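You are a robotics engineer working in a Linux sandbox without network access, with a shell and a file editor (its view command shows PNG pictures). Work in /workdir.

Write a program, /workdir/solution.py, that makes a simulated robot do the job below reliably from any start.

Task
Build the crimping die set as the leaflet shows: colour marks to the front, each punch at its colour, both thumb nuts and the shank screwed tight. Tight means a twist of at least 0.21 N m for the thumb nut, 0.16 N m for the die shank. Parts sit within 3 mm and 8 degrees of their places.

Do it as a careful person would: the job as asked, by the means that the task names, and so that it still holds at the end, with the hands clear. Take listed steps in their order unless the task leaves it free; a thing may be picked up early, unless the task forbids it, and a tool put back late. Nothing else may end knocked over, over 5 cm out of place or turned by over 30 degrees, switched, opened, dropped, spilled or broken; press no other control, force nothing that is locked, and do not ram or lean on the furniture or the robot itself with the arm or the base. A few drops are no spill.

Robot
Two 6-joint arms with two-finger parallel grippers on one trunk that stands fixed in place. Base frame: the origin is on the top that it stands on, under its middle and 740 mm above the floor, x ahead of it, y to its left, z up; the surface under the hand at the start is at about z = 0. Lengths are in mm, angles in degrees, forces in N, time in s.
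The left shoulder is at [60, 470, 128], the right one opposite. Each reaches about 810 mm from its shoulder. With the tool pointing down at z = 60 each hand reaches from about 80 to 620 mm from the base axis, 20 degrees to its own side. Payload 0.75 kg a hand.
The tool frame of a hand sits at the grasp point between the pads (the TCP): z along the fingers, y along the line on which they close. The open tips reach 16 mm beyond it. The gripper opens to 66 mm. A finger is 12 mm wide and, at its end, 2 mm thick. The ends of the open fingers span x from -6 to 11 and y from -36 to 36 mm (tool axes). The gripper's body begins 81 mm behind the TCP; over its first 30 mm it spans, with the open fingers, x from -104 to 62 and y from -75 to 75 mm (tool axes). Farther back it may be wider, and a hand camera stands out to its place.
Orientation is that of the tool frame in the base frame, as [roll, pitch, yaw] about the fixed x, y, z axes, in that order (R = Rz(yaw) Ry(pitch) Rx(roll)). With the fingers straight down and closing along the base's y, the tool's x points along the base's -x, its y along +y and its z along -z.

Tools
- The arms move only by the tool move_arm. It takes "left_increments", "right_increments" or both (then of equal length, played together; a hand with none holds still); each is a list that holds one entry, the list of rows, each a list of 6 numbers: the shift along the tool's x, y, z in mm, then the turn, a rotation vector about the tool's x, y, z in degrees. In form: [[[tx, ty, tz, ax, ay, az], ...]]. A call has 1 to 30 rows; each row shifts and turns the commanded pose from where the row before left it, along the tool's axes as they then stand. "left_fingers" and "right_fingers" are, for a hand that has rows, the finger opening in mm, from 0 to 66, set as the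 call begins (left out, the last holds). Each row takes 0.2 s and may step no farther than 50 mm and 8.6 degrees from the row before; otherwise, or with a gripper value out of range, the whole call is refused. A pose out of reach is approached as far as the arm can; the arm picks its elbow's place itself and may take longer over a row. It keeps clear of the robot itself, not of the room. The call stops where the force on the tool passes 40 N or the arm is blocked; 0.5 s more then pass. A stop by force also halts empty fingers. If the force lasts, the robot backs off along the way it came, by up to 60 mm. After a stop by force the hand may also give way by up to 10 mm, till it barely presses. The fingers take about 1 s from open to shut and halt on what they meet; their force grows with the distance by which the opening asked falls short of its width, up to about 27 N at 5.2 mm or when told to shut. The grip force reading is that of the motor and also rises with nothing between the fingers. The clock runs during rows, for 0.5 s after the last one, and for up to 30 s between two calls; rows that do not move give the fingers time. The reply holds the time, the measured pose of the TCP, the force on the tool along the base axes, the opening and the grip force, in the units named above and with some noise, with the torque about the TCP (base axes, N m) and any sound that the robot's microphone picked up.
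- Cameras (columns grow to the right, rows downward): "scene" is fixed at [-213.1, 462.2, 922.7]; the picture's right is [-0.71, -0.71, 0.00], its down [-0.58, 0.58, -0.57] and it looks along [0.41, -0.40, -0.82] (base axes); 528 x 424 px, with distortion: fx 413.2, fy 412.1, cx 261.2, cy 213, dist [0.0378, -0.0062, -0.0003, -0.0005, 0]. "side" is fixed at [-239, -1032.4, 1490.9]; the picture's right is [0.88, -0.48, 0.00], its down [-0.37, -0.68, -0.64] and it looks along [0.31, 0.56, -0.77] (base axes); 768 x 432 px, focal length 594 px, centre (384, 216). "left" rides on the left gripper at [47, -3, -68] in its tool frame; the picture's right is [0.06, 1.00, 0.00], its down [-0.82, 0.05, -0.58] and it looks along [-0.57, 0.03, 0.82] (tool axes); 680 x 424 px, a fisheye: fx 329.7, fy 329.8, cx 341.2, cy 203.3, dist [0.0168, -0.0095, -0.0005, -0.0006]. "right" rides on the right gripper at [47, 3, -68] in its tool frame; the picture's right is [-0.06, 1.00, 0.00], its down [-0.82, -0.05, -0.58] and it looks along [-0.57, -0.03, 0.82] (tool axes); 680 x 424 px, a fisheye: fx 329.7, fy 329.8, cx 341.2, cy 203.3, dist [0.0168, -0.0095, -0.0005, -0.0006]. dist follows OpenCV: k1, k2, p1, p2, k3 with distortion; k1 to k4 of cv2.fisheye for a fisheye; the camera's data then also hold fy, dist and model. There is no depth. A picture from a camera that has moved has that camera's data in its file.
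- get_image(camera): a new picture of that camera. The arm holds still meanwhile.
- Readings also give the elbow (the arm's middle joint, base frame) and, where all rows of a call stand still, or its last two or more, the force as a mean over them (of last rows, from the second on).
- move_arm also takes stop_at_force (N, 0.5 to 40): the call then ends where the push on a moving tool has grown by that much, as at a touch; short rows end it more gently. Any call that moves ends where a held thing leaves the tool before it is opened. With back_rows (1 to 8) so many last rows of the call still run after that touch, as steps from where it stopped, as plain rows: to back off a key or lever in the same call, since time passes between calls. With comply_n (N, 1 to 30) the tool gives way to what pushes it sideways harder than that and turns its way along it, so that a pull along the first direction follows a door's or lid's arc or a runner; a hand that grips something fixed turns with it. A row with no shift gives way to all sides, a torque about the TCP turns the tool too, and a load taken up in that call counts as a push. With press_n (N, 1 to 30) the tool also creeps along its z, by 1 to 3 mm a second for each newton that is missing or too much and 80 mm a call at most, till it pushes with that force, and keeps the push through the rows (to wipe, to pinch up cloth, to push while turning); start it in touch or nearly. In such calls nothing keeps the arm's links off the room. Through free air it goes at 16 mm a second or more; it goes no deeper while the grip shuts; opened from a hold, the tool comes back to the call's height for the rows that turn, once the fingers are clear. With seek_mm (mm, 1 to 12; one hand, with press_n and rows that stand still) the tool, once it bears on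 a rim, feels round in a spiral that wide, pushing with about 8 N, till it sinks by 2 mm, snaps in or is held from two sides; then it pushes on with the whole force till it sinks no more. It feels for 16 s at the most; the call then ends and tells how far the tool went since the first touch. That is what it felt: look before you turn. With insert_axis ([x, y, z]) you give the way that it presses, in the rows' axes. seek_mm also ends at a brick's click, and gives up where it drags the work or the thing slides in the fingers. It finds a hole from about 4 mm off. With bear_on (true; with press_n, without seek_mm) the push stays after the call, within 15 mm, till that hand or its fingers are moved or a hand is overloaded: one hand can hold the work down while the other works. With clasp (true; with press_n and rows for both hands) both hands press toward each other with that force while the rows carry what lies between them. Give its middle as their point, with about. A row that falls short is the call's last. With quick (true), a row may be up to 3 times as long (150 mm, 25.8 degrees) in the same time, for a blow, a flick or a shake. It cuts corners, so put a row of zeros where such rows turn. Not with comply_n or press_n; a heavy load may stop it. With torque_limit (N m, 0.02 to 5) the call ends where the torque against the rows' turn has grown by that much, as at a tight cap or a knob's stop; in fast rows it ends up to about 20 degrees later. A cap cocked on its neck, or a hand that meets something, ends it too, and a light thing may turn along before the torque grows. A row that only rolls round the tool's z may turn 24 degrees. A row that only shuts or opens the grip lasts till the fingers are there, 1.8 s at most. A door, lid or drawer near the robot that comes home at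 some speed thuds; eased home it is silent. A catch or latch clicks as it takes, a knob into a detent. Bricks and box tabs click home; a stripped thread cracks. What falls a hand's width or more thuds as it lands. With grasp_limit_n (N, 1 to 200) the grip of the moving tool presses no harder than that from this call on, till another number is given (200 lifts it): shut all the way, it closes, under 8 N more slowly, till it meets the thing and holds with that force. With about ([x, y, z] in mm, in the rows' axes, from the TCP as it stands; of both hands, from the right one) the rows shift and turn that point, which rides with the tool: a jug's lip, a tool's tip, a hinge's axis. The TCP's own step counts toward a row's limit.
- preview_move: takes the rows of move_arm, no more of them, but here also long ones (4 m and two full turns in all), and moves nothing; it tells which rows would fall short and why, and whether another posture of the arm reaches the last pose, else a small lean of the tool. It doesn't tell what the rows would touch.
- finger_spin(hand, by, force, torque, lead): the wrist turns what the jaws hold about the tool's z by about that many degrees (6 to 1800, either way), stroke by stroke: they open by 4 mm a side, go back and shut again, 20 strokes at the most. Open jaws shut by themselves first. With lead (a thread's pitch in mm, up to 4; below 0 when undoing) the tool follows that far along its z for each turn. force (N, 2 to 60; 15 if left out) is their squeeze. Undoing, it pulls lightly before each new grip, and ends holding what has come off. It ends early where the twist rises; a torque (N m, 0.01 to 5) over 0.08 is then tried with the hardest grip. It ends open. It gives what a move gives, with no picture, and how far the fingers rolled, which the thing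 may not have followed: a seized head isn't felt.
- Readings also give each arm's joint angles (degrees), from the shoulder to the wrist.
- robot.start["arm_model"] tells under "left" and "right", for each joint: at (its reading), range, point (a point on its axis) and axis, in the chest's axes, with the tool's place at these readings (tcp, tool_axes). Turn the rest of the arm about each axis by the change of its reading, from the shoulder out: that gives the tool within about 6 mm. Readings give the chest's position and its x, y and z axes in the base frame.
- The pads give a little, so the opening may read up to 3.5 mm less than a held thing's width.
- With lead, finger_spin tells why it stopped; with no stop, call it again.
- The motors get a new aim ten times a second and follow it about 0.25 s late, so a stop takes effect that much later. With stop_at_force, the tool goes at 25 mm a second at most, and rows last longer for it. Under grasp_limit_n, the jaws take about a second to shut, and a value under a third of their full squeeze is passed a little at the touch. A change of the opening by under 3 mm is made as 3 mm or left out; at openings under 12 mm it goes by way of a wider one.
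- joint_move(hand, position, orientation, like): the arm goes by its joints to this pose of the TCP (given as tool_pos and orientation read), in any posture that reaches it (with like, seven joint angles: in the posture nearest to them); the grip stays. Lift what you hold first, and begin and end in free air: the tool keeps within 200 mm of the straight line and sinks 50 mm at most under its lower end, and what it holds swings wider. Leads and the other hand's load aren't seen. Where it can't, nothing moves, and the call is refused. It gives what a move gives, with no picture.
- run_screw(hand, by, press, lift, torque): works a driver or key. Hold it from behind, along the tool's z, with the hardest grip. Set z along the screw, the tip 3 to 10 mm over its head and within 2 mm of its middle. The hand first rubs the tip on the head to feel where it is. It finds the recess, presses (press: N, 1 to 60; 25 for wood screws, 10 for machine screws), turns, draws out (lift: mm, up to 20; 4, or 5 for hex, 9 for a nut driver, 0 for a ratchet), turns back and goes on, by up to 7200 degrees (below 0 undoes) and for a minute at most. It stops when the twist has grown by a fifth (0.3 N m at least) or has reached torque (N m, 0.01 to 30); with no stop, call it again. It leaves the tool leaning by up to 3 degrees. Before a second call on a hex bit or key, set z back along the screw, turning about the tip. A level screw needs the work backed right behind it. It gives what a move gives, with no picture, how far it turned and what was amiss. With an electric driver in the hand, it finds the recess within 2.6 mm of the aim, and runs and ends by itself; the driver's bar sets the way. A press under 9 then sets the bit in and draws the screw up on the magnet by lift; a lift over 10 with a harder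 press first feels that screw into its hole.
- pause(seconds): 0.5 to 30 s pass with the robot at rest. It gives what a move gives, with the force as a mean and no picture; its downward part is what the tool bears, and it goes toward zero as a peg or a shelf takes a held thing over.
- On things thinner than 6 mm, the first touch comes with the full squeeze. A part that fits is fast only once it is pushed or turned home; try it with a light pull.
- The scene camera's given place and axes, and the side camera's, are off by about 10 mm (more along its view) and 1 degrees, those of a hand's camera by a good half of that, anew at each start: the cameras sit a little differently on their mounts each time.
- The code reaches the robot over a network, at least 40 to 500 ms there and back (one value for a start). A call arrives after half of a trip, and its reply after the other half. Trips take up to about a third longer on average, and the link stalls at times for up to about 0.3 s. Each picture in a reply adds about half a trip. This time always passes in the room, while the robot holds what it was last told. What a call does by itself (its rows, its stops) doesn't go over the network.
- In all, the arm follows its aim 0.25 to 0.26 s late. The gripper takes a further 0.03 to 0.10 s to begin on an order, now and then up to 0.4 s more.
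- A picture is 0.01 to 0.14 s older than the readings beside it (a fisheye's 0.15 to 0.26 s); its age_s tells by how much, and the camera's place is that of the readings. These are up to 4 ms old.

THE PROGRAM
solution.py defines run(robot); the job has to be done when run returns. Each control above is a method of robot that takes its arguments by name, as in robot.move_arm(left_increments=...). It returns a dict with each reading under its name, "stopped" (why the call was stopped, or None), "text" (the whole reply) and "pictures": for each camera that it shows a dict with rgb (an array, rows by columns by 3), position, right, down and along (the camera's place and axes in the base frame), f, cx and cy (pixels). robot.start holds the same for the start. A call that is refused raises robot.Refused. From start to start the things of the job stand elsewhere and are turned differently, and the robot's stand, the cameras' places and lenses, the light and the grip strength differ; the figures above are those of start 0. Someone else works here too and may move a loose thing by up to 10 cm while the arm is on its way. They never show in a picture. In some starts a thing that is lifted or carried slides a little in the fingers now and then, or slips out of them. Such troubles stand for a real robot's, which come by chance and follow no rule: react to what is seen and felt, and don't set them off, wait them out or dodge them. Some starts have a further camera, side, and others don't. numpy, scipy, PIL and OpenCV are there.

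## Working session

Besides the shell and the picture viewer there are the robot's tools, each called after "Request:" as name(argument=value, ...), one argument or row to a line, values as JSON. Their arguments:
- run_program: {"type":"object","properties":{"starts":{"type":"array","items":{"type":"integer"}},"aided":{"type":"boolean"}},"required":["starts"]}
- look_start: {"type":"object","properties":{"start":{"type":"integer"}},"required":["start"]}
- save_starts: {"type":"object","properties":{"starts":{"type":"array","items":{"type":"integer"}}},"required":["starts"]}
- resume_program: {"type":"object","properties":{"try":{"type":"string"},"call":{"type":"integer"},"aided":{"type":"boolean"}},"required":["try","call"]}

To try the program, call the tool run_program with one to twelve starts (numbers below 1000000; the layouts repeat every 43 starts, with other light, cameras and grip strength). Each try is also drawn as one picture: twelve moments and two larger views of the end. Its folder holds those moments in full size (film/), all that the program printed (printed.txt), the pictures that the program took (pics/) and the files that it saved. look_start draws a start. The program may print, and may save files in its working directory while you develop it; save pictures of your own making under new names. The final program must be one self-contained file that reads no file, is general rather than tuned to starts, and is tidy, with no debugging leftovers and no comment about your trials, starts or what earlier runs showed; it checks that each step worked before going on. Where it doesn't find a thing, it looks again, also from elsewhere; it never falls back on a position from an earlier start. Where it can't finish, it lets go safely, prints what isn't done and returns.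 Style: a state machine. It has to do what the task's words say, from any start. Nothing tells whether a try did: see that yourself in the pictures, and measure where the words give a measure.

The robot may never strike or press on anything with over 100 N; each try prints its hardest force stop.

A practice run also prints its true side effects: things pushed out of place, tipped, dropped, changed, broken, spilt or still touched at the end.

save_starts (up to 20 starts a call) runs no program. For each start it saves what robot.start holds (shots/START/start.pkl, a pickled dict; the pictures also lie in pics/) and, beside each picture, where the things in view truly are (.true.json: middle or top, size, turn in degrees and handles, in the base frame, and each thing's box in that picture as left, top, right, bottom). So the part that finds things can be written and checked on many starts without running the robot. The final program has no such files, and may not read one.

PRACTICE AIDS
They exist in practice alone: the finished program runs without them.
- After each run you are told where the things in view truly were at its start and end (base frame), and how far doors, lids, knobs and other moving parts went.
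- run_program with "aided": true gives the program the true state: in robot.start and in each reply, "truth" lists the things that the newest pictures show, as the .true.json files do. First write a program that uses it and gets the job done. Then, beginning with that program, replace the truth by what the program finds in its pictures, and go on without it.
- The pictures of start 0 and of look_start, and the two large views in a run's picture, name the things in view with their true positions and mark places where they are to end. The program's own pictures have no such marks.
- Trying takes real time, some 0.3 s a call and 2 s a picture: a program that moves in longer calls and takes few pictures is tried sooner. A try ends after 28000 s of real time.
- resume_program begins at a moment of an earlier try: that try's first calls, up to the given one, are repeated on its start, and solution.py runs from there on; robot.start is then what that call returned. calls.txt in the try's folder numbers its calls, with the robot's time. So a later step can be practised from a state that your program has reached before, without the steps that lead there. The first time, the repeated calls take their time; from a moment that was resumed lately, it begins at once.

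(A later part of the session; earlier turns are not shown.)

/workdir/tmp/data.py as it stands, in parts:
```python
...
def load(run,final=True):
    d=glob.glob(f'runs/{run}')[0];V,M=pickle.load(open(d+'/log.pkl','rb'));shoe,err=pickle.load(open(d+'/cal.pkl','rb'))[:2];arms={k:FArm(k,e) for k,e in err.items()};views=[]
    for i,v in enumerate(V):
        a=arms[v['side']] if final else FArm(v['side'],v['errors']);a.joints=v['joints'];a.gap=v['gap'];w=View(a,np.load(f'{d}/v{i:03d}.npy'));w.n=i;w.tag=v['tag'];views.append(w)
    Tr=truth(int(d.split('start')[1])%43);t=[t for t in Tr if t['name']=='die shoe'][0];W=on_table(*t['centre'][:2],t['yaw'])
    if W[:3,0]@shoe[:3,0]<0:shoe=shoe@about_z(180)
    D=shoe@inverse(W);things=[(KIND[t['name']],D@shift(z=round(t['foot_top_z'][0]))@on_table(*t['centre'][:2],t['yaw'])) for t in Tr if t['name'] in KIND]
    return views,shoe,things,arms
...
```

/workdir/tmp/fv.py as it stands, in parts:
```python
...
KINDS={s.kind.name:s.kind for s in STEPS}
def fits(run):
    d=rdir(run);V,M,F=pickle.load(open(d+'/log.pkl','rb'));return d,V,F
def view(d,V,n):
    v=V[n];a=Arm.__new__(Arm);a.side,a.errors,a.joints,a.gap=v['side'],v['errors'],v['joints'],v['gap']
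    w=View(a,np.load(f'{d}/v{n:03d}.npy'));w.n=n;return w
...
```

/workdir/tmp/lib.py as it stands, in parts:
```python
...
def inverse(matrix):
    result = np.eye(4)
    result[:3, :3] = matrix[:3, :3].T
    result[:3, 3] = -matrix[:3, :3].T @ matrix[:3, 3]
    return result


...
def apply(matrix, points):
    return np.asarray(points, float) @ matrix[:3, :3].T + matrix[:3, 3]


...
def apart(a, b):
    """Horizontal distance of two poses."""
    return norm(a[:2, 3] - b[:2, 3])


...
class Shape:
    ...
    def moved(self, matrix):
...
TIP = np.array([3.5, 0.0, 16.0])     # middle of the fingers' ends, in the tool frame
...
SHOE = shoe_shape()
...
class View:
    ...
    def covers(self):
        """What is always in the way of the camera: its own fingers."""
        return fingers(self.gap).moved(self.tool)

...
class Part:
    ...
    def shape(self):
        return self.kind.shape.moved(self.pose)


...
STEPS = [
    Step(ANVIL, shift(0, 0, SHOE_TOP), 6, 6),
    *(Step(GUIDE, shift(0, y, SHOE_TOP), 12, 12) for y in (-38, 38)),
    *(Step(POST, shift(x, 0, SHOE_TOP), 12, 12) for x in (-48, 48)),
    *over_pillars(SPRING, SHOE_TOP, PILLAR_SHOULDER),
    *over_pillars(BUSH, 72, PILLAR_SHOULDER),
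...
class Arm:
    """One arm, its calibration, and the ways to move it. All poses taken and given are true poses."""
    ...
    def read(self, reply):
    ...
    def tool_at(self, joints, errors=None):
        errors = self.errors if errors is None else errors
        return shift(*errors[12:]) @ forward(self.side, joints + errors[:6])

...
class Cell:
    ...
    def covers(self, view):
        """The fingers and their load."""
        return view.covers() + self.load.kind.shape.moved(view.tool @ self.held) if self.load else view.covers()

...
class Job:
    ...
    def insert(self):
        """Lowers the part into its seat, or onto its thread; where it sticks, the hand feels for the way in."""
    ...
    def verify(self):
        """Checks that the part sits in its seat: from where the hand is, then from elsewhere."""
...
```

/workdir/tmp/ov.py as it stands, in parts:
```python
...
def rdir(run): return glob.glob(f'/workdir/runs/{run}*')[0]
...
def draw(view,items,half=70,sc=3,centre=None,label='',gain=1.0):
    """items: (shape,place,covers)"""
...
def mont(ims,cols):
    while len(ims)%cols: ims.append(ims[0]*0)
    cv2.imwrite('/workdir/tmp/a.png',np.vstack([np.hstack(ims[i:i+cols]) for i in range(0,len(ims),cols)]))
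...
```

```bash
cd /workdir && sed -n '148,222p' runs/036_start12/notes.txt | cut -c1-170 | grep -v '^found'; echo ...; sed -n '660,712p' runs/036_start12/notes.txt | cut -c1-190
```

```text
plan strip guide upright [268.2 195.3] left 11.86 None [ 182.8 -164.5   22. ] [-79.7  56.   36.9   1.5  69.1  -9.8]
== approach t=371 calls=201
  part 53 strip guide upright 0.31 0.76 76 [-0.3 -0.9  0.2  0.1  0.1 -0.1]
   close n1.0/3.6 g0.1/-1.4
  part 54 strip guide upright 0.45 0.72 80 [ 0.6 -0.5  1.1 -0.1  0.2  0.2]
   close g1.5/2.3 g1.4/0.2 n2.0/8.6 g0.8/6.3 g1.3/3.7 g0.3/1.2
== grasp t=388 calls=213
   lower g0.7/13.3:2 g0.6/7.7:2 g0.3/4.2:2 g0.5/1.2:2 g0.5/-0.5:2
  gap [3.4 6.5 3.6 0.8 0.4 2.7] 13.30 14.00 22.00 [ 0.7 -1.1  1.2 -0.   0.  -0.4]
== lift t=396 calls=219
  load 55 1.49 0.81 1.49 0.81 68 [-0.4 -0.1  0.9 -0.3 -1.1  0.2]
== align t=399 calls=222
  load 56 1.46 0.81 1.46 0.81 68 [ 0.  -0.   0.   0.   0.2 -0. ]
  shoe 56 0.41 258 [ 0.2 -0.3  0.6  0.2  0.1 -0. ]
TROUBLE the shoe is not where it was
== recover t=405 calls=224
  shoe 57 0.87 224 [ 0.2 -0.6 -0.1  0.1  0.2 -0.1]
== align t=411 calls=227
  load 58 1.48 0.82 1.48 0.82 68 [-0.   0.   0.1  0.  -0.2 -0. ]
  shoe 58 0.42 262 [-0.   0.3  0.7  0.1 -0.1  0.1]
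TROUBLE the shoe is not where it was
== recover t=414 calls=229
  shoe 59 0.85 238 [ 0.4  0.1 -0.2 -0.   0.1  0. ]
== align t=420 calls=232
  load 60 1.45 0.79 1.45 0.79 68 [ 0.   0.  -0.   0.1 -0.  -0. ]
  shoe 60 0.42 257 [-0.5  0.2  0.5  0.2  0.1  0.2]
TROUBLE the shoe is not where it was
== recover t=423 calls=234
  shoe 61 0.88 235 [-0.7 -0.  -0.3  0.   0.2  0.1]
== align t=428 calls=237
  load 62 1.49 0.82 1.49 0.82 68 [-0.   0.  -0.  -0.1  0.  -0. ]
  shoe 62 0.41 264 [-0.   0.2  1.3  0.1 -0.  -0.1]
TROUBLE the shoe is not where it was
== recover t=432 calls=239
  shoe 63 0.90 220 [ 0.4 -0.3  0.1  0.   0.1 -0.1]
== align t=437 calls=242
  load 64 1.46 0.80 1.46 0.80 70 [-0.   0.   0.1  0.1 -0.1 -0. ]
  shoe 64 0.42 262 [-0.3  0.5  0.5  0.3  0.2  0.1]
TROUBLE the shoe is not where it was
== recover t=441 calls=244
  shoe 65 0.88 225 [ 0.   0.3 -0.1 -0.   0.1 -0. ]
== align t=446 calls=247
  load 66 1.45 0.79 1.45 0.79 68 [ 0.  -0.  -0.1  0.1  0.  -0. ]
  shoe 66 0.42 261 [-0.5  0.1  0.5  0.1  0.   0.1]
   close n0.8/2.1 g1.1/2.5
  load 67 1.40 0.79 1.40 0.79 68 [ 0.2 -0.  -0.4 -0.2  0.4  0.1]
  shoe 67 0.48 232 [ 0.3  0.5 -0.1  0.1  0.2 -0.1]
   close g0.9/9.4 g0.7/9.3 g1.5/-0.1 n2.4/6.4 n1.0/2.9 g2.0/2.8 n0.9/6.2 g0.8/6.7 g1.1/4.7 g0.7/-3.0
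== insert t=468 calls=264
   lower g0.8/14.1:-0 g0.6/12.7:0 n1.2/7.3:-1 n1.1/3.1:1 g1.4/2.2:7 g1.4/2.2:6 g1.4/2.2:9
  load 68 1.29 0.77 1.29 0.77 65 [ 0.4 -0.  -0.6 -0.3 -0.6 -0. ]
  left 0.97 -0.34
== release t=476 calls=272
== verify t=484 calls=277
  shoe 69 0.49 265 [-0.1 -0.6  0.6  0.2  0.3 -0. ]
  seated 69 strip guide 0.88 68 [ 0.6  0.3 -0.6  0.2 -1.8]
== next_step t=484 calls=278
== choose t=484 calls=278
plan stop post upright [320.9 346. ] left 5.89 None [ 206.5 -108.4   22. ] [-76.1  47.8  48.2   0.1  74.   -5.9]
== approach t=484 calls=278
  part 70 stop post upright 0.86 0.69 54 [-1.8 -2.1  0.9  0.1  0.1 -0. ]
   close n1.9/2.6 g2.2/1.1 n0.8/3.3 g0.3/1.0
  part 71 stop post upright 0.89 0.78 54 [-0.2  0.2  0.8 -0.1 -0.1 -0. ]
   close g0.9/5.2 g0.6/1.9 g0.7/-0.0
== grasp t=504 calls=289
   lower g0.2/15.7:2 g0.4/10.1:2 g0.2/3.5:2 g0.6/0.6:2
  gap [2.7 5.6 4.1 0.9 1.3 3.5] 13.90 14.46 22.00 [ 0.8 -0.3  0.7 -0.1  0.1 -0.5]
== lift t=512 calls=294
  load 72 1.50 0.83 1.50 0.83 41 [ 0.2 -0.1 -0.6 -0.  -0.5  0. ]
== align t=514 calls=297
  load 73 1.48 0.78 1.48 0.78 41 [-0.3  0.1  0.4  0.2  0.5 -0. ]
  shoe 73 0.61 385 [ 0.7  0.4 -0.5  0.1 -0.3  0.1]
   close n0.2/5.1 n0.8/-2.9
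  load 74 0.051133346 0.00 0.051133346 0.00 0 [0. 0. 0. 0. 0. 0.]
TROUBLE the stop post is not seen between the fingers
...
== align t=1774 calls=1093
  load 185 1.56 0.89 1.56 0.89 45 [-0.   0.  -0.  -0.2 -0.  -0. ]
  shoe 185 0.63 316 [-0.4 -0.2 -0.4  0.   0.4 -0.3]
   close n1.0/5.1 g0.9/-0.5
  load 186 1.52 0.87 1.52 0.87 45 [ 0.   0.  -0.  -0.1  0.  -0. ]
  shoe 186 0.66 288 [-0.2  0.6  0.8  0.5 -0.1  0.2]
   close g0.8/4.7 g0.7/1.5 g0.4/0.3
== insert t=1788 calls=1101
   lower g0.2/18.4:2 g0.5/16.8:3 g0.4/14.5:2 g0.8/12.6:1 g0.6/10.7:10
  load 187 1.57 0.88 1.57 0.88 42 [-0.7  0.1  0.   0.   0.9 -0. ]
  left 1.10 7.59
== start_thread t=1794 calls=1107
== run_down t=1802 calls=1110
  shoe 188 0.59 279 [-0.1 -0.4  0.1 -0.1  0.   0.1]
  seated 188 thumb nut 0.67 48 [-0.1  0.2  8.3 -0.8 -0.5]
  regrip 0.73 0.18 30.40 [0.1 0.4 5.4]
  stroke True 149.41 0.10 30.40 [ 1.9 -0.2 10. ]
  shoe 189 0.60 282 [-0.2  0.  -0.  -0.   0.1 -0. ]
  seated 189 thumb nut 0.65 48 [-0.3  0.5  7.  -0.5 -0.2]
  regrip 0.57 0.59 30.40 [1.7 1.  3.6]
  stroke True 149.88 0.04 30.40 [ 2.1 -0.7  8.8]
  shoe 190 0.61 278 [ 0.4 -0.  -0.4 -0.1 -0.1 -0.1]
  seated 190 thumb nut 0.75 48 [-0.5  0.6  5.7 -1.1 -0.6]
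  regrip 0.53 2.45 30.40 [2.4 2.2 1.6]
  stroke True 149.51 0.09 30.40 [2.3 0.9 6.4]
  shoe 191 0.59 286 [-0.3 -0.   0.2  0.   0.   0. ]
  seated 191 thumb nut 0.60 48 [-0.2  0.2  5.3 -0.7 -0.3]
  regrip 0.61 0.74 30.40 [-2.5 -2.6 -0.2]
  stroke True 149.41 0.12 30.40 [-2.5 -2.4  6. ]
  shoe 192 0.61 271 [ 0.1  0.3 -0.1  0.1  0.1  0. ]
  seated 192 thumb nut 0.71 48 [-0.5  0.4  4.3 -0.4 -0.2]
  regrip 0.67 -0.61 30.40 [1.7 0.9 4. ]
  stroke True 149.43 0.12 30.40 [3.6 1.4 7.5]
  shoe 193 0.59 281 [ 0.1 -0.3  0.2 -0.1 -0.1  0. ]
  seated 193 thumb nut 0.60 48 [-0.2  0.1  3.2 -0.3 -0. ]
  regrip 0.95 -0.18 30.40 [-3.  -2.4  0. ]
  stroke True 149.88 0.12 30.40 [-2.4 -2.   7.5]
  shoe 194 0.60 278 [-0.1 -0.  -0.1 -0.  -0.1 -0. ]
  seated 194 thumb nut 0.67 48 [-0.3  0.4  1.8 -0.3  0.1]
  regrip 1.43 0.31 30.40 [-2.  -1.7 -0.6]
  stroke True 149.57 0.42 26.40 [ 6.9 10.8 -1.5]
== tighten t=2012 calls=1184
  shoe 195 0.12 281 [-2.4  4.   2.6  1.1  0.7 -0.7]
  regrip 1.50 0.75 0.00 [ 0.2  2.3 -2.6]
TROUBLE the fingers did not close on the thumb nut
== recover t=2028 calls=1193
== choose t=2034 calls=1197
== return_to_thread t=2034 calls=1197
  shoe 196 0.13 273 [14.   8.2 -4.5  1.5 -3.  -1.1]
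TROUBLE the thumb nut is not on its thread
== recover t=2036 calls=1199
== choose t=2040 calls=1201
== search t=2040 calls=1201
```

```bash
cd /workdir && grep -n -A6 '^MAST\|^ARM_BASES\|^def gripper_cloud\|^def fingers\|^def leaflet_shape' src/2_shapes.py | cut -c1-220; cat tmp/fv.py; cat tmp/ov.py
```

```text
151:def fingers(gap):
152-    """Both fingers as solids, in the tool frame."""
153-    shape = Shape()
154-    for side, (a, b) in product((1, -1), ((0, 2), (1, 5))):
155-        shape.solid([p for section in FINGER_SECTIONS[a:b] for p in finger_section(section, gap, side)])
156-    return shape
157-
--
169:def gripper_cloud(gap):
170-    """Points over the gripper's surface, in the tool frame."""
171-    points = shut_gripper_cloud()
172-    on_finger = (points[:, 2] > -81) & (points[:, 0] < 36)
173-    return points + np.outer(np.sign(points[:, 1]) * on_finger, (0, gap / 2, 0))
174-
175-
--
251:MAST = Shape().rod(52, 0, 50).rod(46, 50, 120).rod(30, 120, 900)
252:ARM_BASES = sum((Shape().rod(106, 0, 20, x, y).rod(72, 20, 190, x, y) for x, y, _ in SHOULDER.values()), Shape())
253-LEAFLET_WIDTH, LEAFLET_DEPTH = 420.0, 195.0
254-
255-
256:def leaflet_shape(width=LEAFLET_WIDTH):
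257-    """The leaflet on its easel; x runs back from the middle of its lower edge."""
258-    section = (0, 0), (0, 8), (118, 278), (130, 278), (LEAFLET_DEPTH, 0)
259-    return Shape().solid([(x, y, z) for x, z in section for y in (-width / 2, width / 2)])
260-
261-
import sys; sys.path.insert(0,'tmp')
from ov import *
KINDS={s.kind.name:s.kind for s in STEPS}
def fits(run):
    d=rdir(run);V,M,F=pickle.load(open(d+'/log.pkl','rb'));return d,V,F
def view(d,V,n):
    v=V[n];a=Arm.__new__(Arm);a.side,a.errors,a.joints,a.gap=v['side'],v['errors'],v['joints'],v['gap']
    w=View(a,np.load(f'{d}/v{n:03d}.npy'));w.n=n;return w
if __name__=='__main__':
    ims=[];half,sc,cols=float(sys.argv[1]),float(sys.argv[2]),int(sys.argv[3])
    for run,idx in zip(sys.argv[4::2],sys.argv[5::2]):
        d,V,F=fits(run)
        for n in eval(idx):
            f=[f for f in F if f[1]==n and f[0]!='shoe'];f=f[0] if f[0][0]=='load' else f[-1];v=view(d,V,n)
            ims.append(draw(v,[(KINDS[f[2]].shape,f[4],v.covers())],half,sc,label=f'{f[0]} {f[5]:.2f}'))
    mont(ims,cols)
import sys,glob; sys.path.insert(0,'tmp')
from lib import *
import lib
lib.note=lambda *a:None
class R: pass
def rdir(run): return glob.glob(f'/workdir/runs/{run}*')[0]
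def state(run,n):
    """job snapshot right after view n was taken, and the view"""
    d=rdir(run);V=pickle.load(open(d+'/log.pkl','rb'))[0];v=V[n]
    ss=sorted(int(f.split('/s')[-1][:-4]) for f in glob.glob(d+'/s[0-9]*.pkl'))
    for s in ss:
        job,name=lib.restore(R(),f'{d}/s{s}.pkl')
        if max(a.t for a in job.cell.arms)>v['t']+1e-3: break
        prev=job,name
    job=prev[0] if PREV[0] else job
    a=[a for a in job.cell.arms if a.side==v['side']][0];a.joints,a.gap=v['joints'],v['gap']
    w=View(a,np.load(f'{d}/v{n:03d}.npy'));w.n=n
    return job,w
PREV=[False]
def draw(view,items,half=70,sc=3,centre=None,label='',gain=1.0):
    """items: (shape,place,covers)"""
    sh,pl,_=items[0]
    c=view.pixels(apply(pl,np.vstack(sh.corners)).mean(0)) if centre is None else np.array(centre,float)
    M=np.float32([[-sc,0,sc*(c[0]+half)],[0,-sc,sc*(c[1]+half)]])
    im=cv2.warpAffine(np.clip(view.rgb[...,::-1]*gain,0,255).astype(np.uint8),M,(int(2*half*sc),)*2,flags=cv2.INTER_CUBIC)
    for (sh,pl,cov),col in zip(items,((0,255,0),(255,0,255),(255,255,0))):
        p,_=view.visible(sh,pl,cov)
        for q in view.pixels(apply(pl,p)): cv2.circle(im,tuple(np.round((M@np.r_[q,1])*8).astype(int).tolist()),9,col,-1,cv2.LINE_AA,3)
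    cv2.putText(im,f'{view.n} {label}',(4,16),0,.5,(0,255,255),2);return im
def mont(ims,cols):
    while len(ims)%cols: ims.append(ims[0]*0)
    cv2.imwrite('/workdir/tmp/a.png',np.vstack([np.hstack(ims[i:i+cols]) for i in range(0,len(ims),cols)]))
if __name__=='__main__':
    ims=[];half,sc,cols=float(sys.argv[1]),float(sys.argv[2]),int(sys.argv[3])
    for run,idx in zip(sys.argv[4::2],sys.argv[5::2]):
        for n in eval(idx):
            job,v=state(run,n);p=job.part
            P=v.tool@job.cell.held if job.cell.load else job.shoe@p.place if p.step else p.pose if p.rest else p.place
            it=[(p.kind.shape,P,v.covers())]
            if job.cell.load and job.shoe is not None and not job.move.rest: it.append((job.bench.assembly(),job.shoe,job.cell.covers(v)))
            ims.append(draw(v,it,half,sc))
    mont(ims,cols)
def snap(run,n=None):
    d=rdir(run);ss=sorted(int(f.split('/s')[-1][:-4]) for f in glob.glob(d+'/s[0-9]*.pkl'))
    s=ss[-1] if n is None else n if n>=0 else ss[n]
    return lib.restore(R(),f'{d}/s{s}.pkl')[0]
```

```bash
cd /workdir && cat > tmp/sv.py <<'E'
# overlay of the logged shoe fit: python tmp/sv.py half scale cols RUN "[views]"
import sys; sys.path.insert(0,'tmp')
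from fv import *
ims=[];half,sc,cols=float(sys.argv[1]),float(sys.argv[2]),int(sys.argv[3])
for run,idx in zip(sys.argv[4::2],sys.argv[5::2]):
    d,V,F=fits(run)
    for n in eval(idx):
        f=[f for f in F if f[1]==n and f[0]=='shoe'][0];v=view(d,V,n)
        asm=sum((KINDS[k].shape.moved(p) for k,p in f[2]),SHOE)
        ims.append(draw(v,[(asm,f[4],v.covers())],half,sc,centre=(341,170),label=f'{f[5]:.2f}'))
mont(ims,cols)
E
python tmp/sv.py 230 1.3 2 036_start12 "[56,69,194,195]"; sed -n '222,243p' runs/036_start12/notes.txt | cut -c1-170
```

```text
TROUBLE the stop post is not seen between the fingers
== recover t=525 calls=302
== align t=541 calls=313
  load 75 1.46 0.78 1.46 0.78 41 [-0.   0.  -0.  -0.1 -0.   0. ]
  shoe 75 0.60 359 [ 0.4 -0.1 -0.3  0.3 -0.4  0.2]
   close n1.6/0.6 n1.8/3.6 g1.3/3.8
  load 76 0.04048219 0.00 0.59 0.67 9 [ 0.4 -0.2 -6.3 -0.8 -0.4  0.2]
  shoe 76 0.61 224 [-0.   0.   0.9  0.1 -0.1  0.1]
   close g1.4/12.1 g1.1/6.1 g1.5/0.0 n0.2/11.3 n2.7/5.0 n1.3/1.4 n1.3/-1.3 n0.9/8.1 n0.3/2.9 n1.2/2.6
== insert t=568 calls=332
   lower g0.3/18.9:2 g1.1/16.9:2 g0.8/13.4:2 g0.6/10.2:1 g0.8/9.8:4 g0.8/9.7:10
  load 77 0.0 0.00 0.0 0.00 0 [0. 0. 0. 0. 0. 0.]
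  left 0.85 6.72
  load 78 0.0 0.00 0.0 0.00 0 [0. 0. 0. 0. 0. 0.]
  left 1.47 5.46
== release t=594 calls=342
== verify t=603 calls=347
  shoe 79 0.50 404 [ 0.2  0.3 -0.2  0.3 -0.1 -0.2]
  seated 79 stop post 0.82 17 [-0.1 -0.4 -0.1 -0.6  0. ]
== next_step t=603 calls=348
== choose t=603 calls=348
plan stop post upright [124.2 260. ] left 14.88 upright [128.   0.   0.] [-81.6  29.5  85.   -0.1  65.5 -86.2]
```

View /workdir/tmp/a.png

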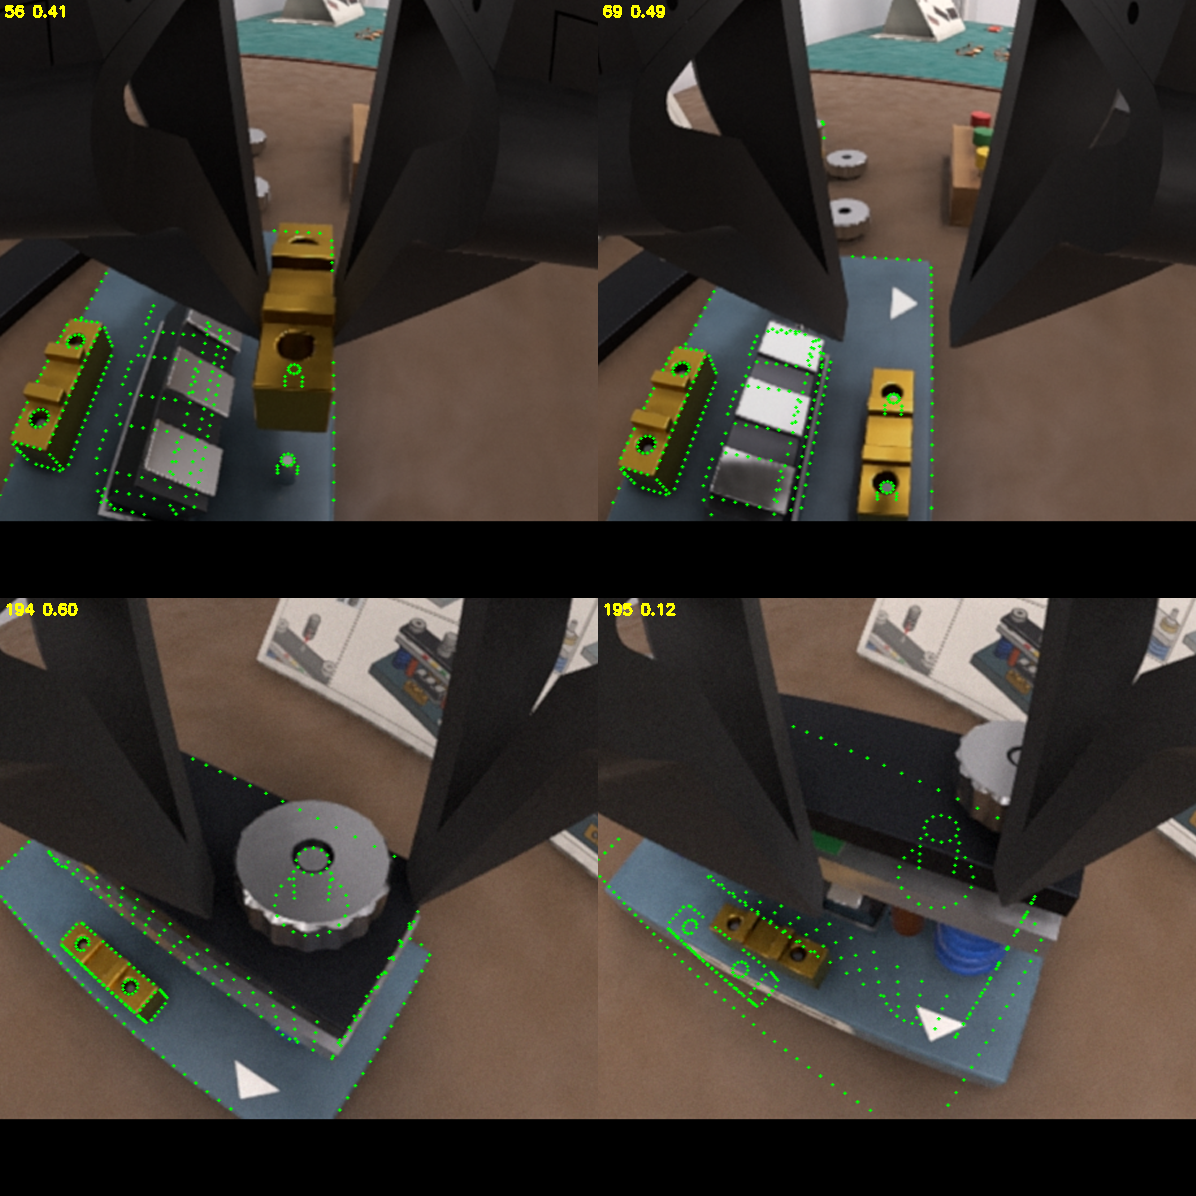

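```bash
cd /workdir && ls -l --time-style=full-iso runs/036_start12/{s0.pkl,notes.txt} runs/036_start13/notes.txt runs/036_start8/notes.txt | cut -c30-; sed -n '98,119p' runs/036_start12/notes.txt | cut -c1-190; python - <<'E'
import sys; sys.path.insert(0,'tmp')
from fv import *
d=rdir('036_start12');V,M,F=pickle.load(open(d+'/log.pkl','rb'))
np.set_printoptions(precision=1,suppress=True)
for m in M:
    if 1985<m[1]<2014: print(round(m[1]),m[3][5].round(1),m[4],m[5],m[6],m[7],m[8])
E
python tmp/fv.py 110 1.8 3 036_start12 "[40,41,42,43,74,77]"
```

```text
4 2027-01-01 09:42:06.748205477 +0000 runs/036_start12/notes.txt
8 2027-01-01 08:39:16.620907760 +0000 runs/036_start12/s0.pkl
5 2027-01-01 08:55:00.197868377 +0000 runs/036_start13/notes.txt
4 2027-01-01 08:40:41.460029297 +0000 runs/036_start8/notes.txt
  load 39 1.33 0.70 1.33 0.70 103 [-0.1 -0.   0.1  0.6 -0.2 -0. ]
  shoe 39 0.78 121 [-0.2 -0.1 -0.  -0.2  0.2 -0.1]
   close n0.5/5.4 g0.8/0.2
  load 40 1.17 0.64 1.17 0.64 103 [ 0.1 -0.1 -0.1  0.2  0.1  0.3]
  shoe 40 0.60 132 [-0.3  0.1  0.3  0.   0.2  0.1]
   close g0.6/5.7 g0.8/3.1 g1.1/0.2 n1.0/9.4 g0.2/7.2 g0.7/4.6 g0.3/2.8 g0.3/-0.3
== insert t=256 calls=131
   lower g0.4/7.8:-1 g0.6/7.0:7
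  load 41 1.13 0.70 1.13 0.70 98 [ 0.2  0.1 -0.3 -0.8  0.4 -0.2]
  left 0.54 4.31
  load 42 1.10 0.71 1.10 0.71 96 [ 0.4 -0.1 -1.  -0.2  2.4  0.7]
  left 1.11 0.98
== release t=278 calls=137
== verify t=286 calls=142
  shoe 43 0.57 208 [ 0.2 -0.3 -0.1 -0.3  0.2 -0.2]
  seated 43 anvil 0.16 97 [ 0.8 -1.4 -1.4 -2.7 -3.8]
  shoe 44 0.62 275 [-2.4  0.2  1.3 -0.3  0.7  0.6]
  seated 44 anvil 0.22 92 [ 0.4 -1.3 -4.7  0.9 -2. ]
  shoe 45 0.77 272 [ 2.6 -0.3  0.4 -0.5  0.1 -0.4]
  seated 45 anvil 0.57 104 [-2.   2.   0.1  2.4 -2.3]
== next_step t=298 calls=148
== choose t=298 calls=148
1986 0.0 [ 51.7  -8.1 118.    2.3  71.    0.6] [-0.7 -0.5  0.3] 44.6 0.1 20
1992 -150.0 [  51.7   -8.1  118.     2.3   70.9 -149.3] [-0.9 -0.4  0.5] 44.6 0.0 20
1993 -148.6 [  52.    -8.1  118.     1.8   72.3 -148.4] [-0.6 -1.4 -1.1] 44.6 0.1 2
1994 -149.3 [  52.    -7.9  117.8    1.9   72.5 -148.4] [-2.3 -2.6 -1. ] 44.6 0.0 2
1995 -149.6 [  52.    -8.1  117.4    2.    73.  -149. ] [ 0.1  0.4 -2.2] 44.6 0.1 2
1997 -149.0 [  52.    -7.7  117.1    1.9   73.  -148.9] [-1.5 -3.4 -1.5] 44.6 0.0 2
1999 -149.0 [  52.    -7.7  117.1    1.9   72.8 -148.9] [-2.  -1.7 -0.6] 30.4 22.0 4
2006 87.1 [ 52.1  -7.6 117.1   1.8  72.8  86.4] [ 0.2 -2.6  4.8] 30.7 22.0 30
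2009 150.0 [ 53.   -7.5 117.1   2.   70.5 149.6] [ 6.9 10.8 -1.5] 26.4 21.9 9
2010 149.6 [ 53.   -7.7 117.4   2.2  69.6 150.2] [-3.4 -3.6 13. ] 25.7 22.0 1
2012 149.6 [ 53.   -7.6 117.8   2.1  68.3 150.2] [-0.2  0.6  1.6] 39.7 0.1 4
```

View /workdir/tmp/a.png

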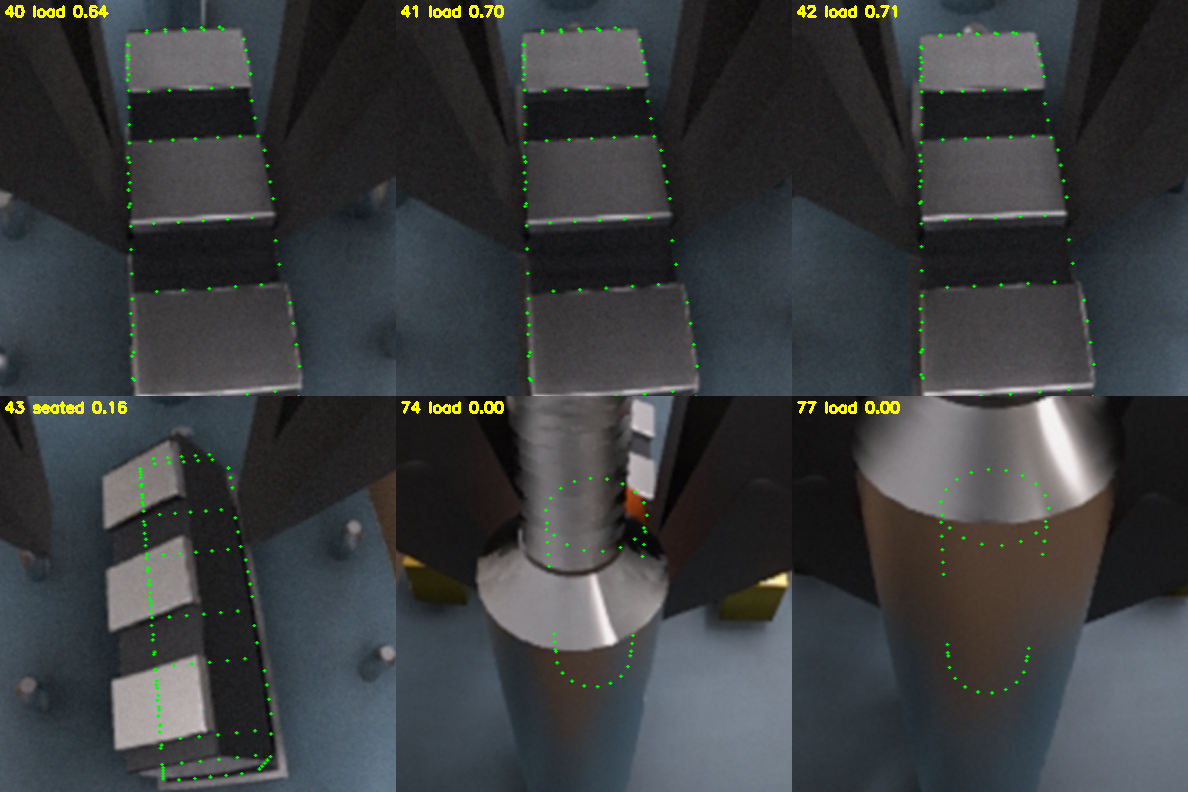

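```bash
cd /workdir && python - <<'E'
import glob,re,collections
R=collections.defaultdict(list)
for f in sorted(glob.glob('runs/03[3456]*/notes.txt')):
    t=open(f).read()
    for m in re.finditer(r'== verify.*?\n(.*?)(?=\n==)',t,re.S):
        sh=re.findall(r'shoe \d+ ([\d.]+)',m.group(1))
        s=re.findall(r'seated \d+ ([a-z ]+) ([\d.]+) (\d+) \[(.*?)\]',m.group(1))
        if s: R[s[0][0].split()[-1]].append('+'.join(f"{x[1][1:]}/{x[2]}" for x in s)+('!' if 'TROUBLE' in m.group(1) else ''))
for k,v in R.items(): print(k,' '.join(v))
print()
R=collections.defaultdict(list)
for f in sorted(glob.glob('runs/03[3456]*/notes.txt')):
    t=open(f).read()
    for m in re.finditer(r'plan ([a-z ]+?) (?:upright|lying)[^\n]*None(?:(?!\nplan).)*?== insert.*?\n(.*?)(?=\n==)',t,re.S):
        R[m.group(1).split()[-1]].append('>'.join(f"{float(a):.1f}/{float(b):.1f}" for a,b in re.findall(r'left ([-\d.]+) ([-\d.]+)',m.group(2))))
for k,v in R.items(): print(k,' '.join(v))
E
sed -n 140,250p src/2_shapes.py | grep -v '^$' | cut -c1-200
```

```text
anvil .73/98 .81/98 .80/101 .91/97 .84/96 .88/100 .80/98 .73/98 .91/97 .93/98 .85/96 .16/97+.22/92+.57/104
guide .93/80 .87/79 .68/80 .87/79 .89/80 .76/82 .79/81 .76/78 .94/71 .88/80 .85/80 .82/77 .87/79 .74/72 .67/79 .76/78 .91/79 .96/79 .67/79 .77/78 .93/80 .88/68
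post .80/50 .69/54 .89/46 .00/44 .82/51 .84/51 .88/50 .67/49 .79/52 .74/54 .83/47 .90/49 .86/49 .14/44+.39/44+.14/44! .84/44 .75/48 .87/45 .95/44 .68/53 .95/44 .82/17 .67/51
spring .77/65 .85/61 .78/64 .82/61 .82/62 .66/53 .74/57 .77/64 .92/64 .68/57 .77/64 .73/60 .75/59 .77/65 .83/63 .84/63 .78/65 .88/65
bush .45/78+.64/83 .54/81 .71/78 .71/73 .76/76 .57/80 .53/75 .74/80 .76/80 .69/80 .68/79 .57/80 .58/81 .72/79 .67/83 .65/84+.70/83 .62/74
plate .79/140 .94/135 .85/89 .85/131 .90/87 .85/130 .88/91 .90/136 .91/90 .84/131 .91/89
punch .92/24 .96/25 .92/25 .96/23 .92/25 .91/23 .00/25 .96/25 .92/25 .96/23 .96/25 .92/25 .92/25 .96/25 .96/25 .92/25 .84/25 .88/25
nut .62/48 .65/48 .58/48 .67/39 .58/48 .67/48 .62/48 .63/35 .60/48
shank .66/77 .85/78 .80/82

anvil     0.6/2.6 0.4/0.5 0.5/1.3 0.8/0.3 0.5/0.5 0.2/1.2 0.7/0.3 0.5/4.3>1.1/1.0
guide         1.0/-0.8 0.6/-0.7 0.3/-0.9 0.3/0.1 0.2/1.3 0.8/1.5 1.1/-0.5 1.0/-0.5 0.7/-1.8 0.6/-0.7 1.4/-1.0 1.6/-0.1 1.2/-0.4 1.0/-0.3
post         2.3/0.6 0.3/0.7 2.0/-0.2 1.7/-0.3 0.5/1.5 1.1/11.3>12.9/-0.7 0.8/-0.1 1.1/0.5 2.0/0.4 0.4/0.1 0.8/-0.4 1.4/0.1 0.8/6.7>1.5/5.5 1.2/1.3
spring        3.0/0.2 0.9/0.8 0.8/0.8 1.9/-0.2 1.1/1.5 1.2/0.0 0.9/1.8 0.8/1.3 1.1/2.0 0.3/2.4 2.1/1.6 0.8/-0.2
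bush      1.1/1.9 0.5/1.6 0.8/0.6 1.0/1.6 0.4/1.0 0.8/1.1 0.6/1.1 1.0/0.9 0.6/1.8 0.7/1.5 0.1/1.3 0.5/1.5
plate  1.2/1.1 0.6/-0.1 0.9/1.2 0.9/-0.8 0.6/0.4 0.7/-0.3 1.0/1.2 0.7/-0.3 1.4/1.2 0.6/-0.1
punch    1.9/-1.9 1.6/-2.0 0.6/-1.6 0.4/-1.0 1.3/-0.7 1.4/-2.2 1.3/-1.6 0.3/-1.6 1.8/-0.9 2.5/0.2 1.4/-0.8 1.5/-0.6 0.6/0.1 1.6/-1.2 0.9/0.9
nut 0.2/16.1>2.5/8.1 1.1/8.2 1.1/7.4 1.5/7.7 0.9/7.9 0.3/15.4>2.0/10.1 0.2/7.4 0.1/7.6 1.3/7.0 1.1/7.6
shank 0.2/7.3 0.7/6.5 0.2/7.1
PAD = np.array([(x, 0, z) for x, z in product((-0.5, 1.5, 3.5, 5.5, 8), (15, 12, 9, 6, 3))])
BODY_BOXES = (                       # rail, hand camera, front bracket, motor
    ((-22, 22), (-75, 75), (-111, -81)), ((38, 62), (-12, 12), (-82, -58)),
    ((-104, -40), (-23, 23), (-125, -81)), ((-35, 35), (-40, 40), (-215, -111)))
def finger_section(section, gap, side):
    z, x0, x1, y0, y1 = section
    return [(x, side * (gap / 2 + y), z) for x in (x0, x1) for y in (y0, y1)]
def fingers(gap):
    """Both fingers as solids, in the tool frame."""
    shape = Shape()
    for side, (a, b) in product((1, -1), ((0, 2), (1, 5))):
        shape.solid([p for section in FINGER_SECTIONS[a:b] for p in finger_section(section, gap, side)])
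    return shape
def finger_edges(gap):
    """The edges that the fingers show to their own camera."""
    shape = Shape()
    for side in (1, -1):
        near, far, outer, inner = ((x, side * (gap / 2 + y), z) for x, y, z in (
            (8.74, 0.23, 16.36), (-1.14, -0.19, 15.07), (17.8, 22.8, -31.5), (-23.5, 6.15, -45.4)))
        shape.line(near, outer, 22).line(near, far, 4).line(far, inner, 22)
    return shape
def gripper_cloud(gap):
    """Points over the gripper's surface, in the tool frame."""
    points = shut_gripper_cloud()
    on_finger = (points[:, 2] > -81) & (points[:, 0] < 36)
    return points + np.outer(np.sign(points[:, 1]) * on_finger, (0, gap / 2, 0))
@cache
def shut_gripper_cloud():
    sections = np.array(FINGER_SECTIONS)[::-1]
    points = []
    for z, side in product(np.r_[16, 12, np.arange(6, -82, -7)], (1, -1)):
        x0, x1, y0, y1 = (np.interp(z, sections[:, 0], column) for column in sections.T[1:])
        xs, ys = np.linspace(x0, x1, 3 + int((x1 - x0) // 14)), np.linspace(y0, y1, 2 + int((y1 - y0) // 10))
        points += [(x, side * (y + 0.01), z) for x, y in product(xs, ys) if x in (x0, x1) or y in (y0, y1)]
    for box, spacing in zip(BODY_BOXES, (13, 9, 10, 30)):
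        grid = np.array(list(product(*(np.linspace(a, b, 2 + (b - a) // spacing) for a, b in box))))
        points += list(grid[(grid[:, :, None] == np.array(box)).any((1, 2))])
    return np.array(points)
# ---------------------------------------------------------------- the die set
SHOE_TOP, PIN_TOP, PUNCH_PITCH = 22.0, 34.0, 24.0
PILLAR_X, PILLAR_SHOULDER, PILLAR_TOP = 76.0, 106.0, 125.5
THREAD_PITCH, THREAD_LENGTH = 1.25, 7.6
FRONT_MARK = (76.0, -38.0, SHOE_TOP)
def shoe_shape():
    shape = Shape().block(109.8, 51.8, 1.7, SHOE_TOP, spacing=6).rectangle(38.5, 13.45, 28).rectangle(35.5, 10.55, 28)
    for side in (1, -1):
        x = side * PILLAR_X
        shape.box(38.5, 1.5, SHOE_TOP, 28, y=12 * side).box(1.5, 13.5, SHOE_TOP, 28, x=37 * side)
        shape.rod(7.8, SHOE_TOP, 103.3, x).circle(7.8, 103.3, x).rod(7.8, 103.3, 108.7, x, top=3.9)
        shape.rod(3.9, 108.7, PILLAR_TOP - 0.6, x).circle(3.3, PILLAR_TOP + 0.3, x)
        for pin in ((48 * side, 0), (16 * side, 38), (16 * side, -38)):
            shape.rod(2.85, SHOE_TOP, PIN_TOP - 1.5, *pin).circle(1.85, PIN_TOP, *pin)
    return shape
def anvil_shape():
    shape = Shape().block(35, 10, 0, 21)
    for x in (-24, 0, 24):
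        shape.rectangle(7, 10, 24, x).box(7, 10, 21, 24, x)
    return shape
def guide_shape():
    shape = Shape().block(26, 7, 0, 15, spacing=3)
    for side in (1, -1):
        shape.circle(3.25, 15, 16 * side).circle(3.25, 0, 16 * side).box(2, 7, 15, 19, 8.5 * side)
    return shape
def plate_shape(thickness, bore):
    shape = Shape().block(98, 23, 0, thickness, spacing=6)
    for x, z in product((-PILLAR_X, PILLAR_X), (0, thickness)):
        shape.circle(bore, z, x)
    return shape
def punch_plate_shape():
    shape = plate_shape(12, 12.1)
    for x in (-PUNCH_PITCH, 0, PUNCH_PITCH):
        shape.circle(5, 12, x).rectangle(6.7, 3.9, 12, x, -16.5)
    return shape
def nut_shape():
    shape = Shape().rod(16, 5, 15).circle(15.1, 5).circle(15.4, 16).circle(4.2, 16).box(10, 10, 15, 16)
    return shape.rod(8, 0, 5).circle(8, 0).circle(4.2, 0)
def shank_shape():
    shape = Shape().drum(13, 0, 20).rod(10.5, 20, 28).rod(13, 28, 37).circle(13, 28)
    return shape.rod(13, 37, 40, top=11.3).circle(11.3, 40).circle(3.8, 0)
SHOE = shoe_shape()
PILLARS = Shape().rod(7.8, SHOE_TOP, PILLAR_TOP, -PILLAR_X).rod(7.8, SHOE_TOP, PILLAR_TOP, PILLAR_X)
SHOE_BLOCK = Shape().box(110, 52, 1.7, SHOE_TOP)
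```

```bash
cd /workdir && cat > tmp/t20.py <<'E'
import sys,re; sys.path.insert(0,'tmp')
from fv import *
np.set_printoptions(precision=1,suppress=True)
for run in sys.argv[1:]:
    d,V,F=fits(run)
    t=open(d+'/notes.txt').read()
    for m in re.finditer(r'== insert.*?\n(.*?)(?=\n==)',t,re.S):
        ns=[int(n) for n in re.findall(r'load (\d+)',m.group(1))];lefts=re.findall(r'left ([-\d.]+) ([-\d.]+)',m.group(1))
        for n,l in zip(ns,lefts):
            f=[f for f in F if f[1]==n and f[0]=='load'][0];k=KINDS[f[2]];v=view(d,V,n)
            s=[f for f in F if f[1]<n and f[0]=='shoe'][-1]
            asm=sum((KINDS[a].shape.moved(p) for a,p in s[2]),SHOE)
            cov=v.covers()+k.shape.moved(f[4])
            fit=v.fit(asm,s[4],cov,(3,3,4,1,1,1.5),(5,4,3,2,1.5,1.2,1.2))
            rel=inverse(fit.pose)@f[4];seat=min((st.seat for st in STEPS if st.kind is k),key=lambda p:apart(p,rel))
            print(n,k.name[:9],l,'pic',rel[:3,3]-seat[:3,3],'tilt',np.degrees(rel[:2,2]),f'{fit.support:.2f}',fit.count,'sd',np.sqrt(np.diag(np.linalg.inv(fit.information+1e-6*np.eye(6))))[2].round(1))
E
python tmp/t20.py 036_start12 034_start0 | cut -c1-130
```

```text
41 anvil ('0.54', '4.31') pic [ 0.9 -0.1  3.6] tilt [-0.4  0.8] 0.59 113 sd 0.1
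42 anvil ('1.11', '0.98') pic [ 0.6 -0.1  1.2] tilt [-0.6 -1.9] 0.61 113 sd 0.1
51 strip gui ('1.17', '-0.37') pic [ 0.7 -0.3 -1.1] tilt [-1.1  1.4] 0.49 150 sd 0.1
68 strip gui ('0.97', '-0.34') pic [ 0.7  0.4 -0.3] tilt [-0.7  0.1] 0.42 175 sd 0.1
77 stop post ('0.85', '6.72') pic [1.2 0.3 6.7] tilt [-0.3  0.1] 0.51 81 sd 0.2
78 stop post ('1.47', '5.46') pic [2.2 0.2 5.3] tilt [-3.4  0.8] 0.51 81 sd 0.3
89 stop post ('1.25', '1.34') pic [-1.3  0.1  1.6] tilt [-1.  -0.3] 0.57 207 sd 0.1
96 spring ('2.09', '1.58') pic [-1.5  0.5  0.9] tilt [ 0.7 -0. ] 0.74 180 sd 0.1
107 spring ('0.78', '-0.19') pic [-0.3 -0.4 -0.1] tilt [ 0.3 -0.1] 0.57 246 sd 0.1
114 guide bus ('0.11', '1.32') pic [-0.6  0.1  1.7] tilt [0.5 0.1] 0.62 294 sd 0.1
126 guide bus ('0.51', '1.50') pic [-0.1  0.3  1.1] tilt [-0.4  0.3] 0.62 296 sd 0.1
135 punch pla ('1.39', '1.21') pic [-1.1 -0.5  0.8] tilt [ 0.  -0.1] 0.61 113 sd 0.3
142 red punch ('0.64', '0.14') pic [-0.5  0.3  1.1] tilt [ 0.4 -0.8] 0.62 261 sd 0.1
149 yellow pu ('1.61', '-1.23') pic [ 0.9 -0.8  0.2] tilt [-1.1 -0.2] 0.63 280 sd 0.1
156 green pun ('0.90', '0.95') pic [ 0.3 -0.4  2.8] tilt [ 1. -0.] 0.59 290 sd 0.1
165 top plate ('0.63', '-0.12') pic [ 1.1 -0.4 -0.1] tilt [0.7 0.1] 0.69 61 sd 0.7
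172 thumb nut ('1.29', '6.99') pic [-1.3 -0.3  7.4] tilt [-0.5 -0.2] 0.61 72 sd 0.5
187 thumb nut ('1.10', '7.59') pic [-0.7  1.3  7.4] tilt [-0.1  1.4] 0.66 262 sd 0.3
41 anvil ('0.55', '2.62') pic [ 0.3 -0.   2.6] tilt [-3.   0.7] 0.68 104 sd 0.1
48 strip gui ('0.96', '-0.77') pic [ 0.9  0.4 -0.9] tilt [ 0.2 -0.1] 0.47 152 sd 0.1
59 strip gui ('0.63', '-0.65') pic [ 0.6  0.  -0.7] tilt [-0.3  0.6] 0.54 203 sd 0.1
66 stop post ('2.31', '0.62') pic [ 2.6 -0.1  0.1] tilt [-1.5  0.2] 0.59 191 sd 0.1
77 stop post ('0.35', '0.73') pic [-0.7  0.1  0.3] tilt [ 3.  -0.1] 0.57 211 sd 0.1
84 spring ('3.05', '0.23') pic [ 3.2 -1.6 -0.3] tilt [-3.7  1.9] 0.63 112 sd 0.3
100 spring ('0.92', '0.82') pic [ 0.9 -0.9  0.7] tilt [-1.4  0.6] 0.55 242 sd 0.1
117 guide bus ('1.13', '1.85') pic [0.5 0.3 1.7] tilt [-1.9 -0.1] 0.60 209 sd 0.1
128 guide bus ('0.49', '1.59') pic [0.5 0.2 2.2] tilt [-2.6  0.1] 0.62 200 sd 0.1
137 punch pla ('1.19', '1.12') pic [-0.1  0.7  0.4] tilt [-0.7  0.2] 0.58 135 sd 0.2
144 red punch ('1.89', '-1.90') pic [ 0.  -0.4  1.8] tilt [-0.7 -1.9] 0.45 225 sd 0.2
151 yellow pu ('1.56', '-1.99') pic [ 1.2  0.1 -1. ] tilt [-1.9 -0.1] 0.53 294 sd 0.1
158 green pun ('0.59', '-1.58') pic [-0.6 -0.2 -0.6] tilt [1.5 0.2] 0.55 275 sd 0.1
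167 top plate ('0.60', '-0.13') pic [ 0.2 -0.6  0.2] tilt [-0.   0.1] 0.74 58 sd 0.4
174 thumb nut ('0.17', '16.08') pic [ 0.2 -0.1 17. ] tilt [ 0.5 -0.1] 0.75 216 sd 0.3
175 thumb nut ('2.52', '8.07') pic [2.6 0.6 8.4] tilt [1.2 0.4] 0.75 202 sd 0.3
197 thumb nut ('1.11', '8.24') pic [1.8 0.7 6.2] tilt [0.6 1.1] 0.83 46 sd 0.9
216 shank ('0.17', '7.31') pic [-0.2 -0.2  7.3] tilt [-0.3 -0.6] 0.77 204 sd 0.2
```

```bash
cd /workdir && cat > tmp/mv.py <<'E'
# python tmp/mv.py RUN t0 t1 : tool path in the shoe frame, force in the shoe frame
import sys; sys.path.insert(0,'tmp')
from fv import *
d=rdir(sys.argv[1]);V,M,F=pickle.load(open(d+'/log.pkl','rb'));t0,t1=map(float,sys.argv[2:4])
np.set_printoptions(precision=1,suppress=True)
n=max(i for i,v in enumerate(V) if v['t']<=t1);S=[f for f in F if f[0]=='shoe' and f[1]<=n][-1][4]
for m in M:
    if t0<m[1]<t1:
        a=Arm.__new__(Arm);a.side=m[0];a.errors=[v for v in V if v['side']==m[0]][-1]['errors']
        T=inverse(S)@a.tool_at(m[4]);A=inverse(S)@a.tool_at(m[3])
        print(round(m[1]),'at',apply(T,TIP),'aim',apply(A,TIP),'z',np.degrees(T[:2,2]),'F',S[:3,:3].T@m[5],m[6],m[8],m[9])
E
python tmp/mv.py 036_start12 254 287; grep -n 'move_arm\|get_image' runs/036_start12/calls.txt | sed -n '131,142p' | tr '\n' ';'
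```

```text
255 at [-0.2 -0.2 44.7] aim [-0.4  1.8 47.3] z [ 0.3 -0.9] F [-0.9  0.2 -0.8] 19.8 1 True
256 at [-0.3 -0.2 41.7] aim [-0.6  2.  44.5] z [ 0.3 -0.8] F [-0.9  0.5 -1.2] 19.8 1 True
257 at [-0.6  0.4 38.8] aim [-0.8  2.1 42.2] z [ 0.3 -0.9] F [-0.5  0.1 -1.1] 19.8 1 True
258 at [-0.2  0.6 38. ] aim [-0.5  1.9 39.9] z [ 0.3 -1. ] F [-0.8 -0.2  7.1] 19.8 1 True
260 at [ 0.2 -0.1 36.8] aim [-5.2  5.8 51.9] z [ 0.3 -1.1] F [-0.2 -0.7 -6. ] 19.8 1 True
278 at [-0.3 -0.5 33.7] aim [-5.2  5.8 51.9] z [-1.8  1.8] F [ 3.9  2.9 12.1] 19.8 2 True
280 at [-0.3 -0.4 33.6] aim [-4.4  3.8 45.2] z [-1.8  1.8] F [-0.7  7.4  7.7] 19.8 1 False
282 at [-1.1 -5.6 31.1] aim [-4.4  3.8 45.2] z [-1.7  0.8] F [0.  1.6 1.7] 31.3 4 False
283 at [ 0.8 -6.5 33.4] aim [-5.   4.1 56.2] z [-1.   0.6] F [-1.2  3.3 -3.5] 31.6 2 False
285 at [  1.1 -11.9  43.5] aim [-7.4  2.6 68.6] z [-1.1 -0.6] F [ 0.3  0.2 -1.8] 30.7 3 False
286 at [  1.4 -13.3  70.6] aim [-4.9  0.3 96.9] z [-1.1 -0.8] F [ 0.6  0.1 -3.1] 30.7 4 False
133:133 258.4 s move_arm;134:134 258.7 s get_image;135:135 260.0 s move_arm;136:136 278.2 s move_arm;137:137 278.6 s get_image;138:138 279.9 s move_arm;139:139 281.9 s move_arm;140:140 283.2 s move_arm;141:141 284.7 s move_arm;142:142 286.4 s move_arm;143:143 286.8 s get_image;145:145 292.4 s move_arm;
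```

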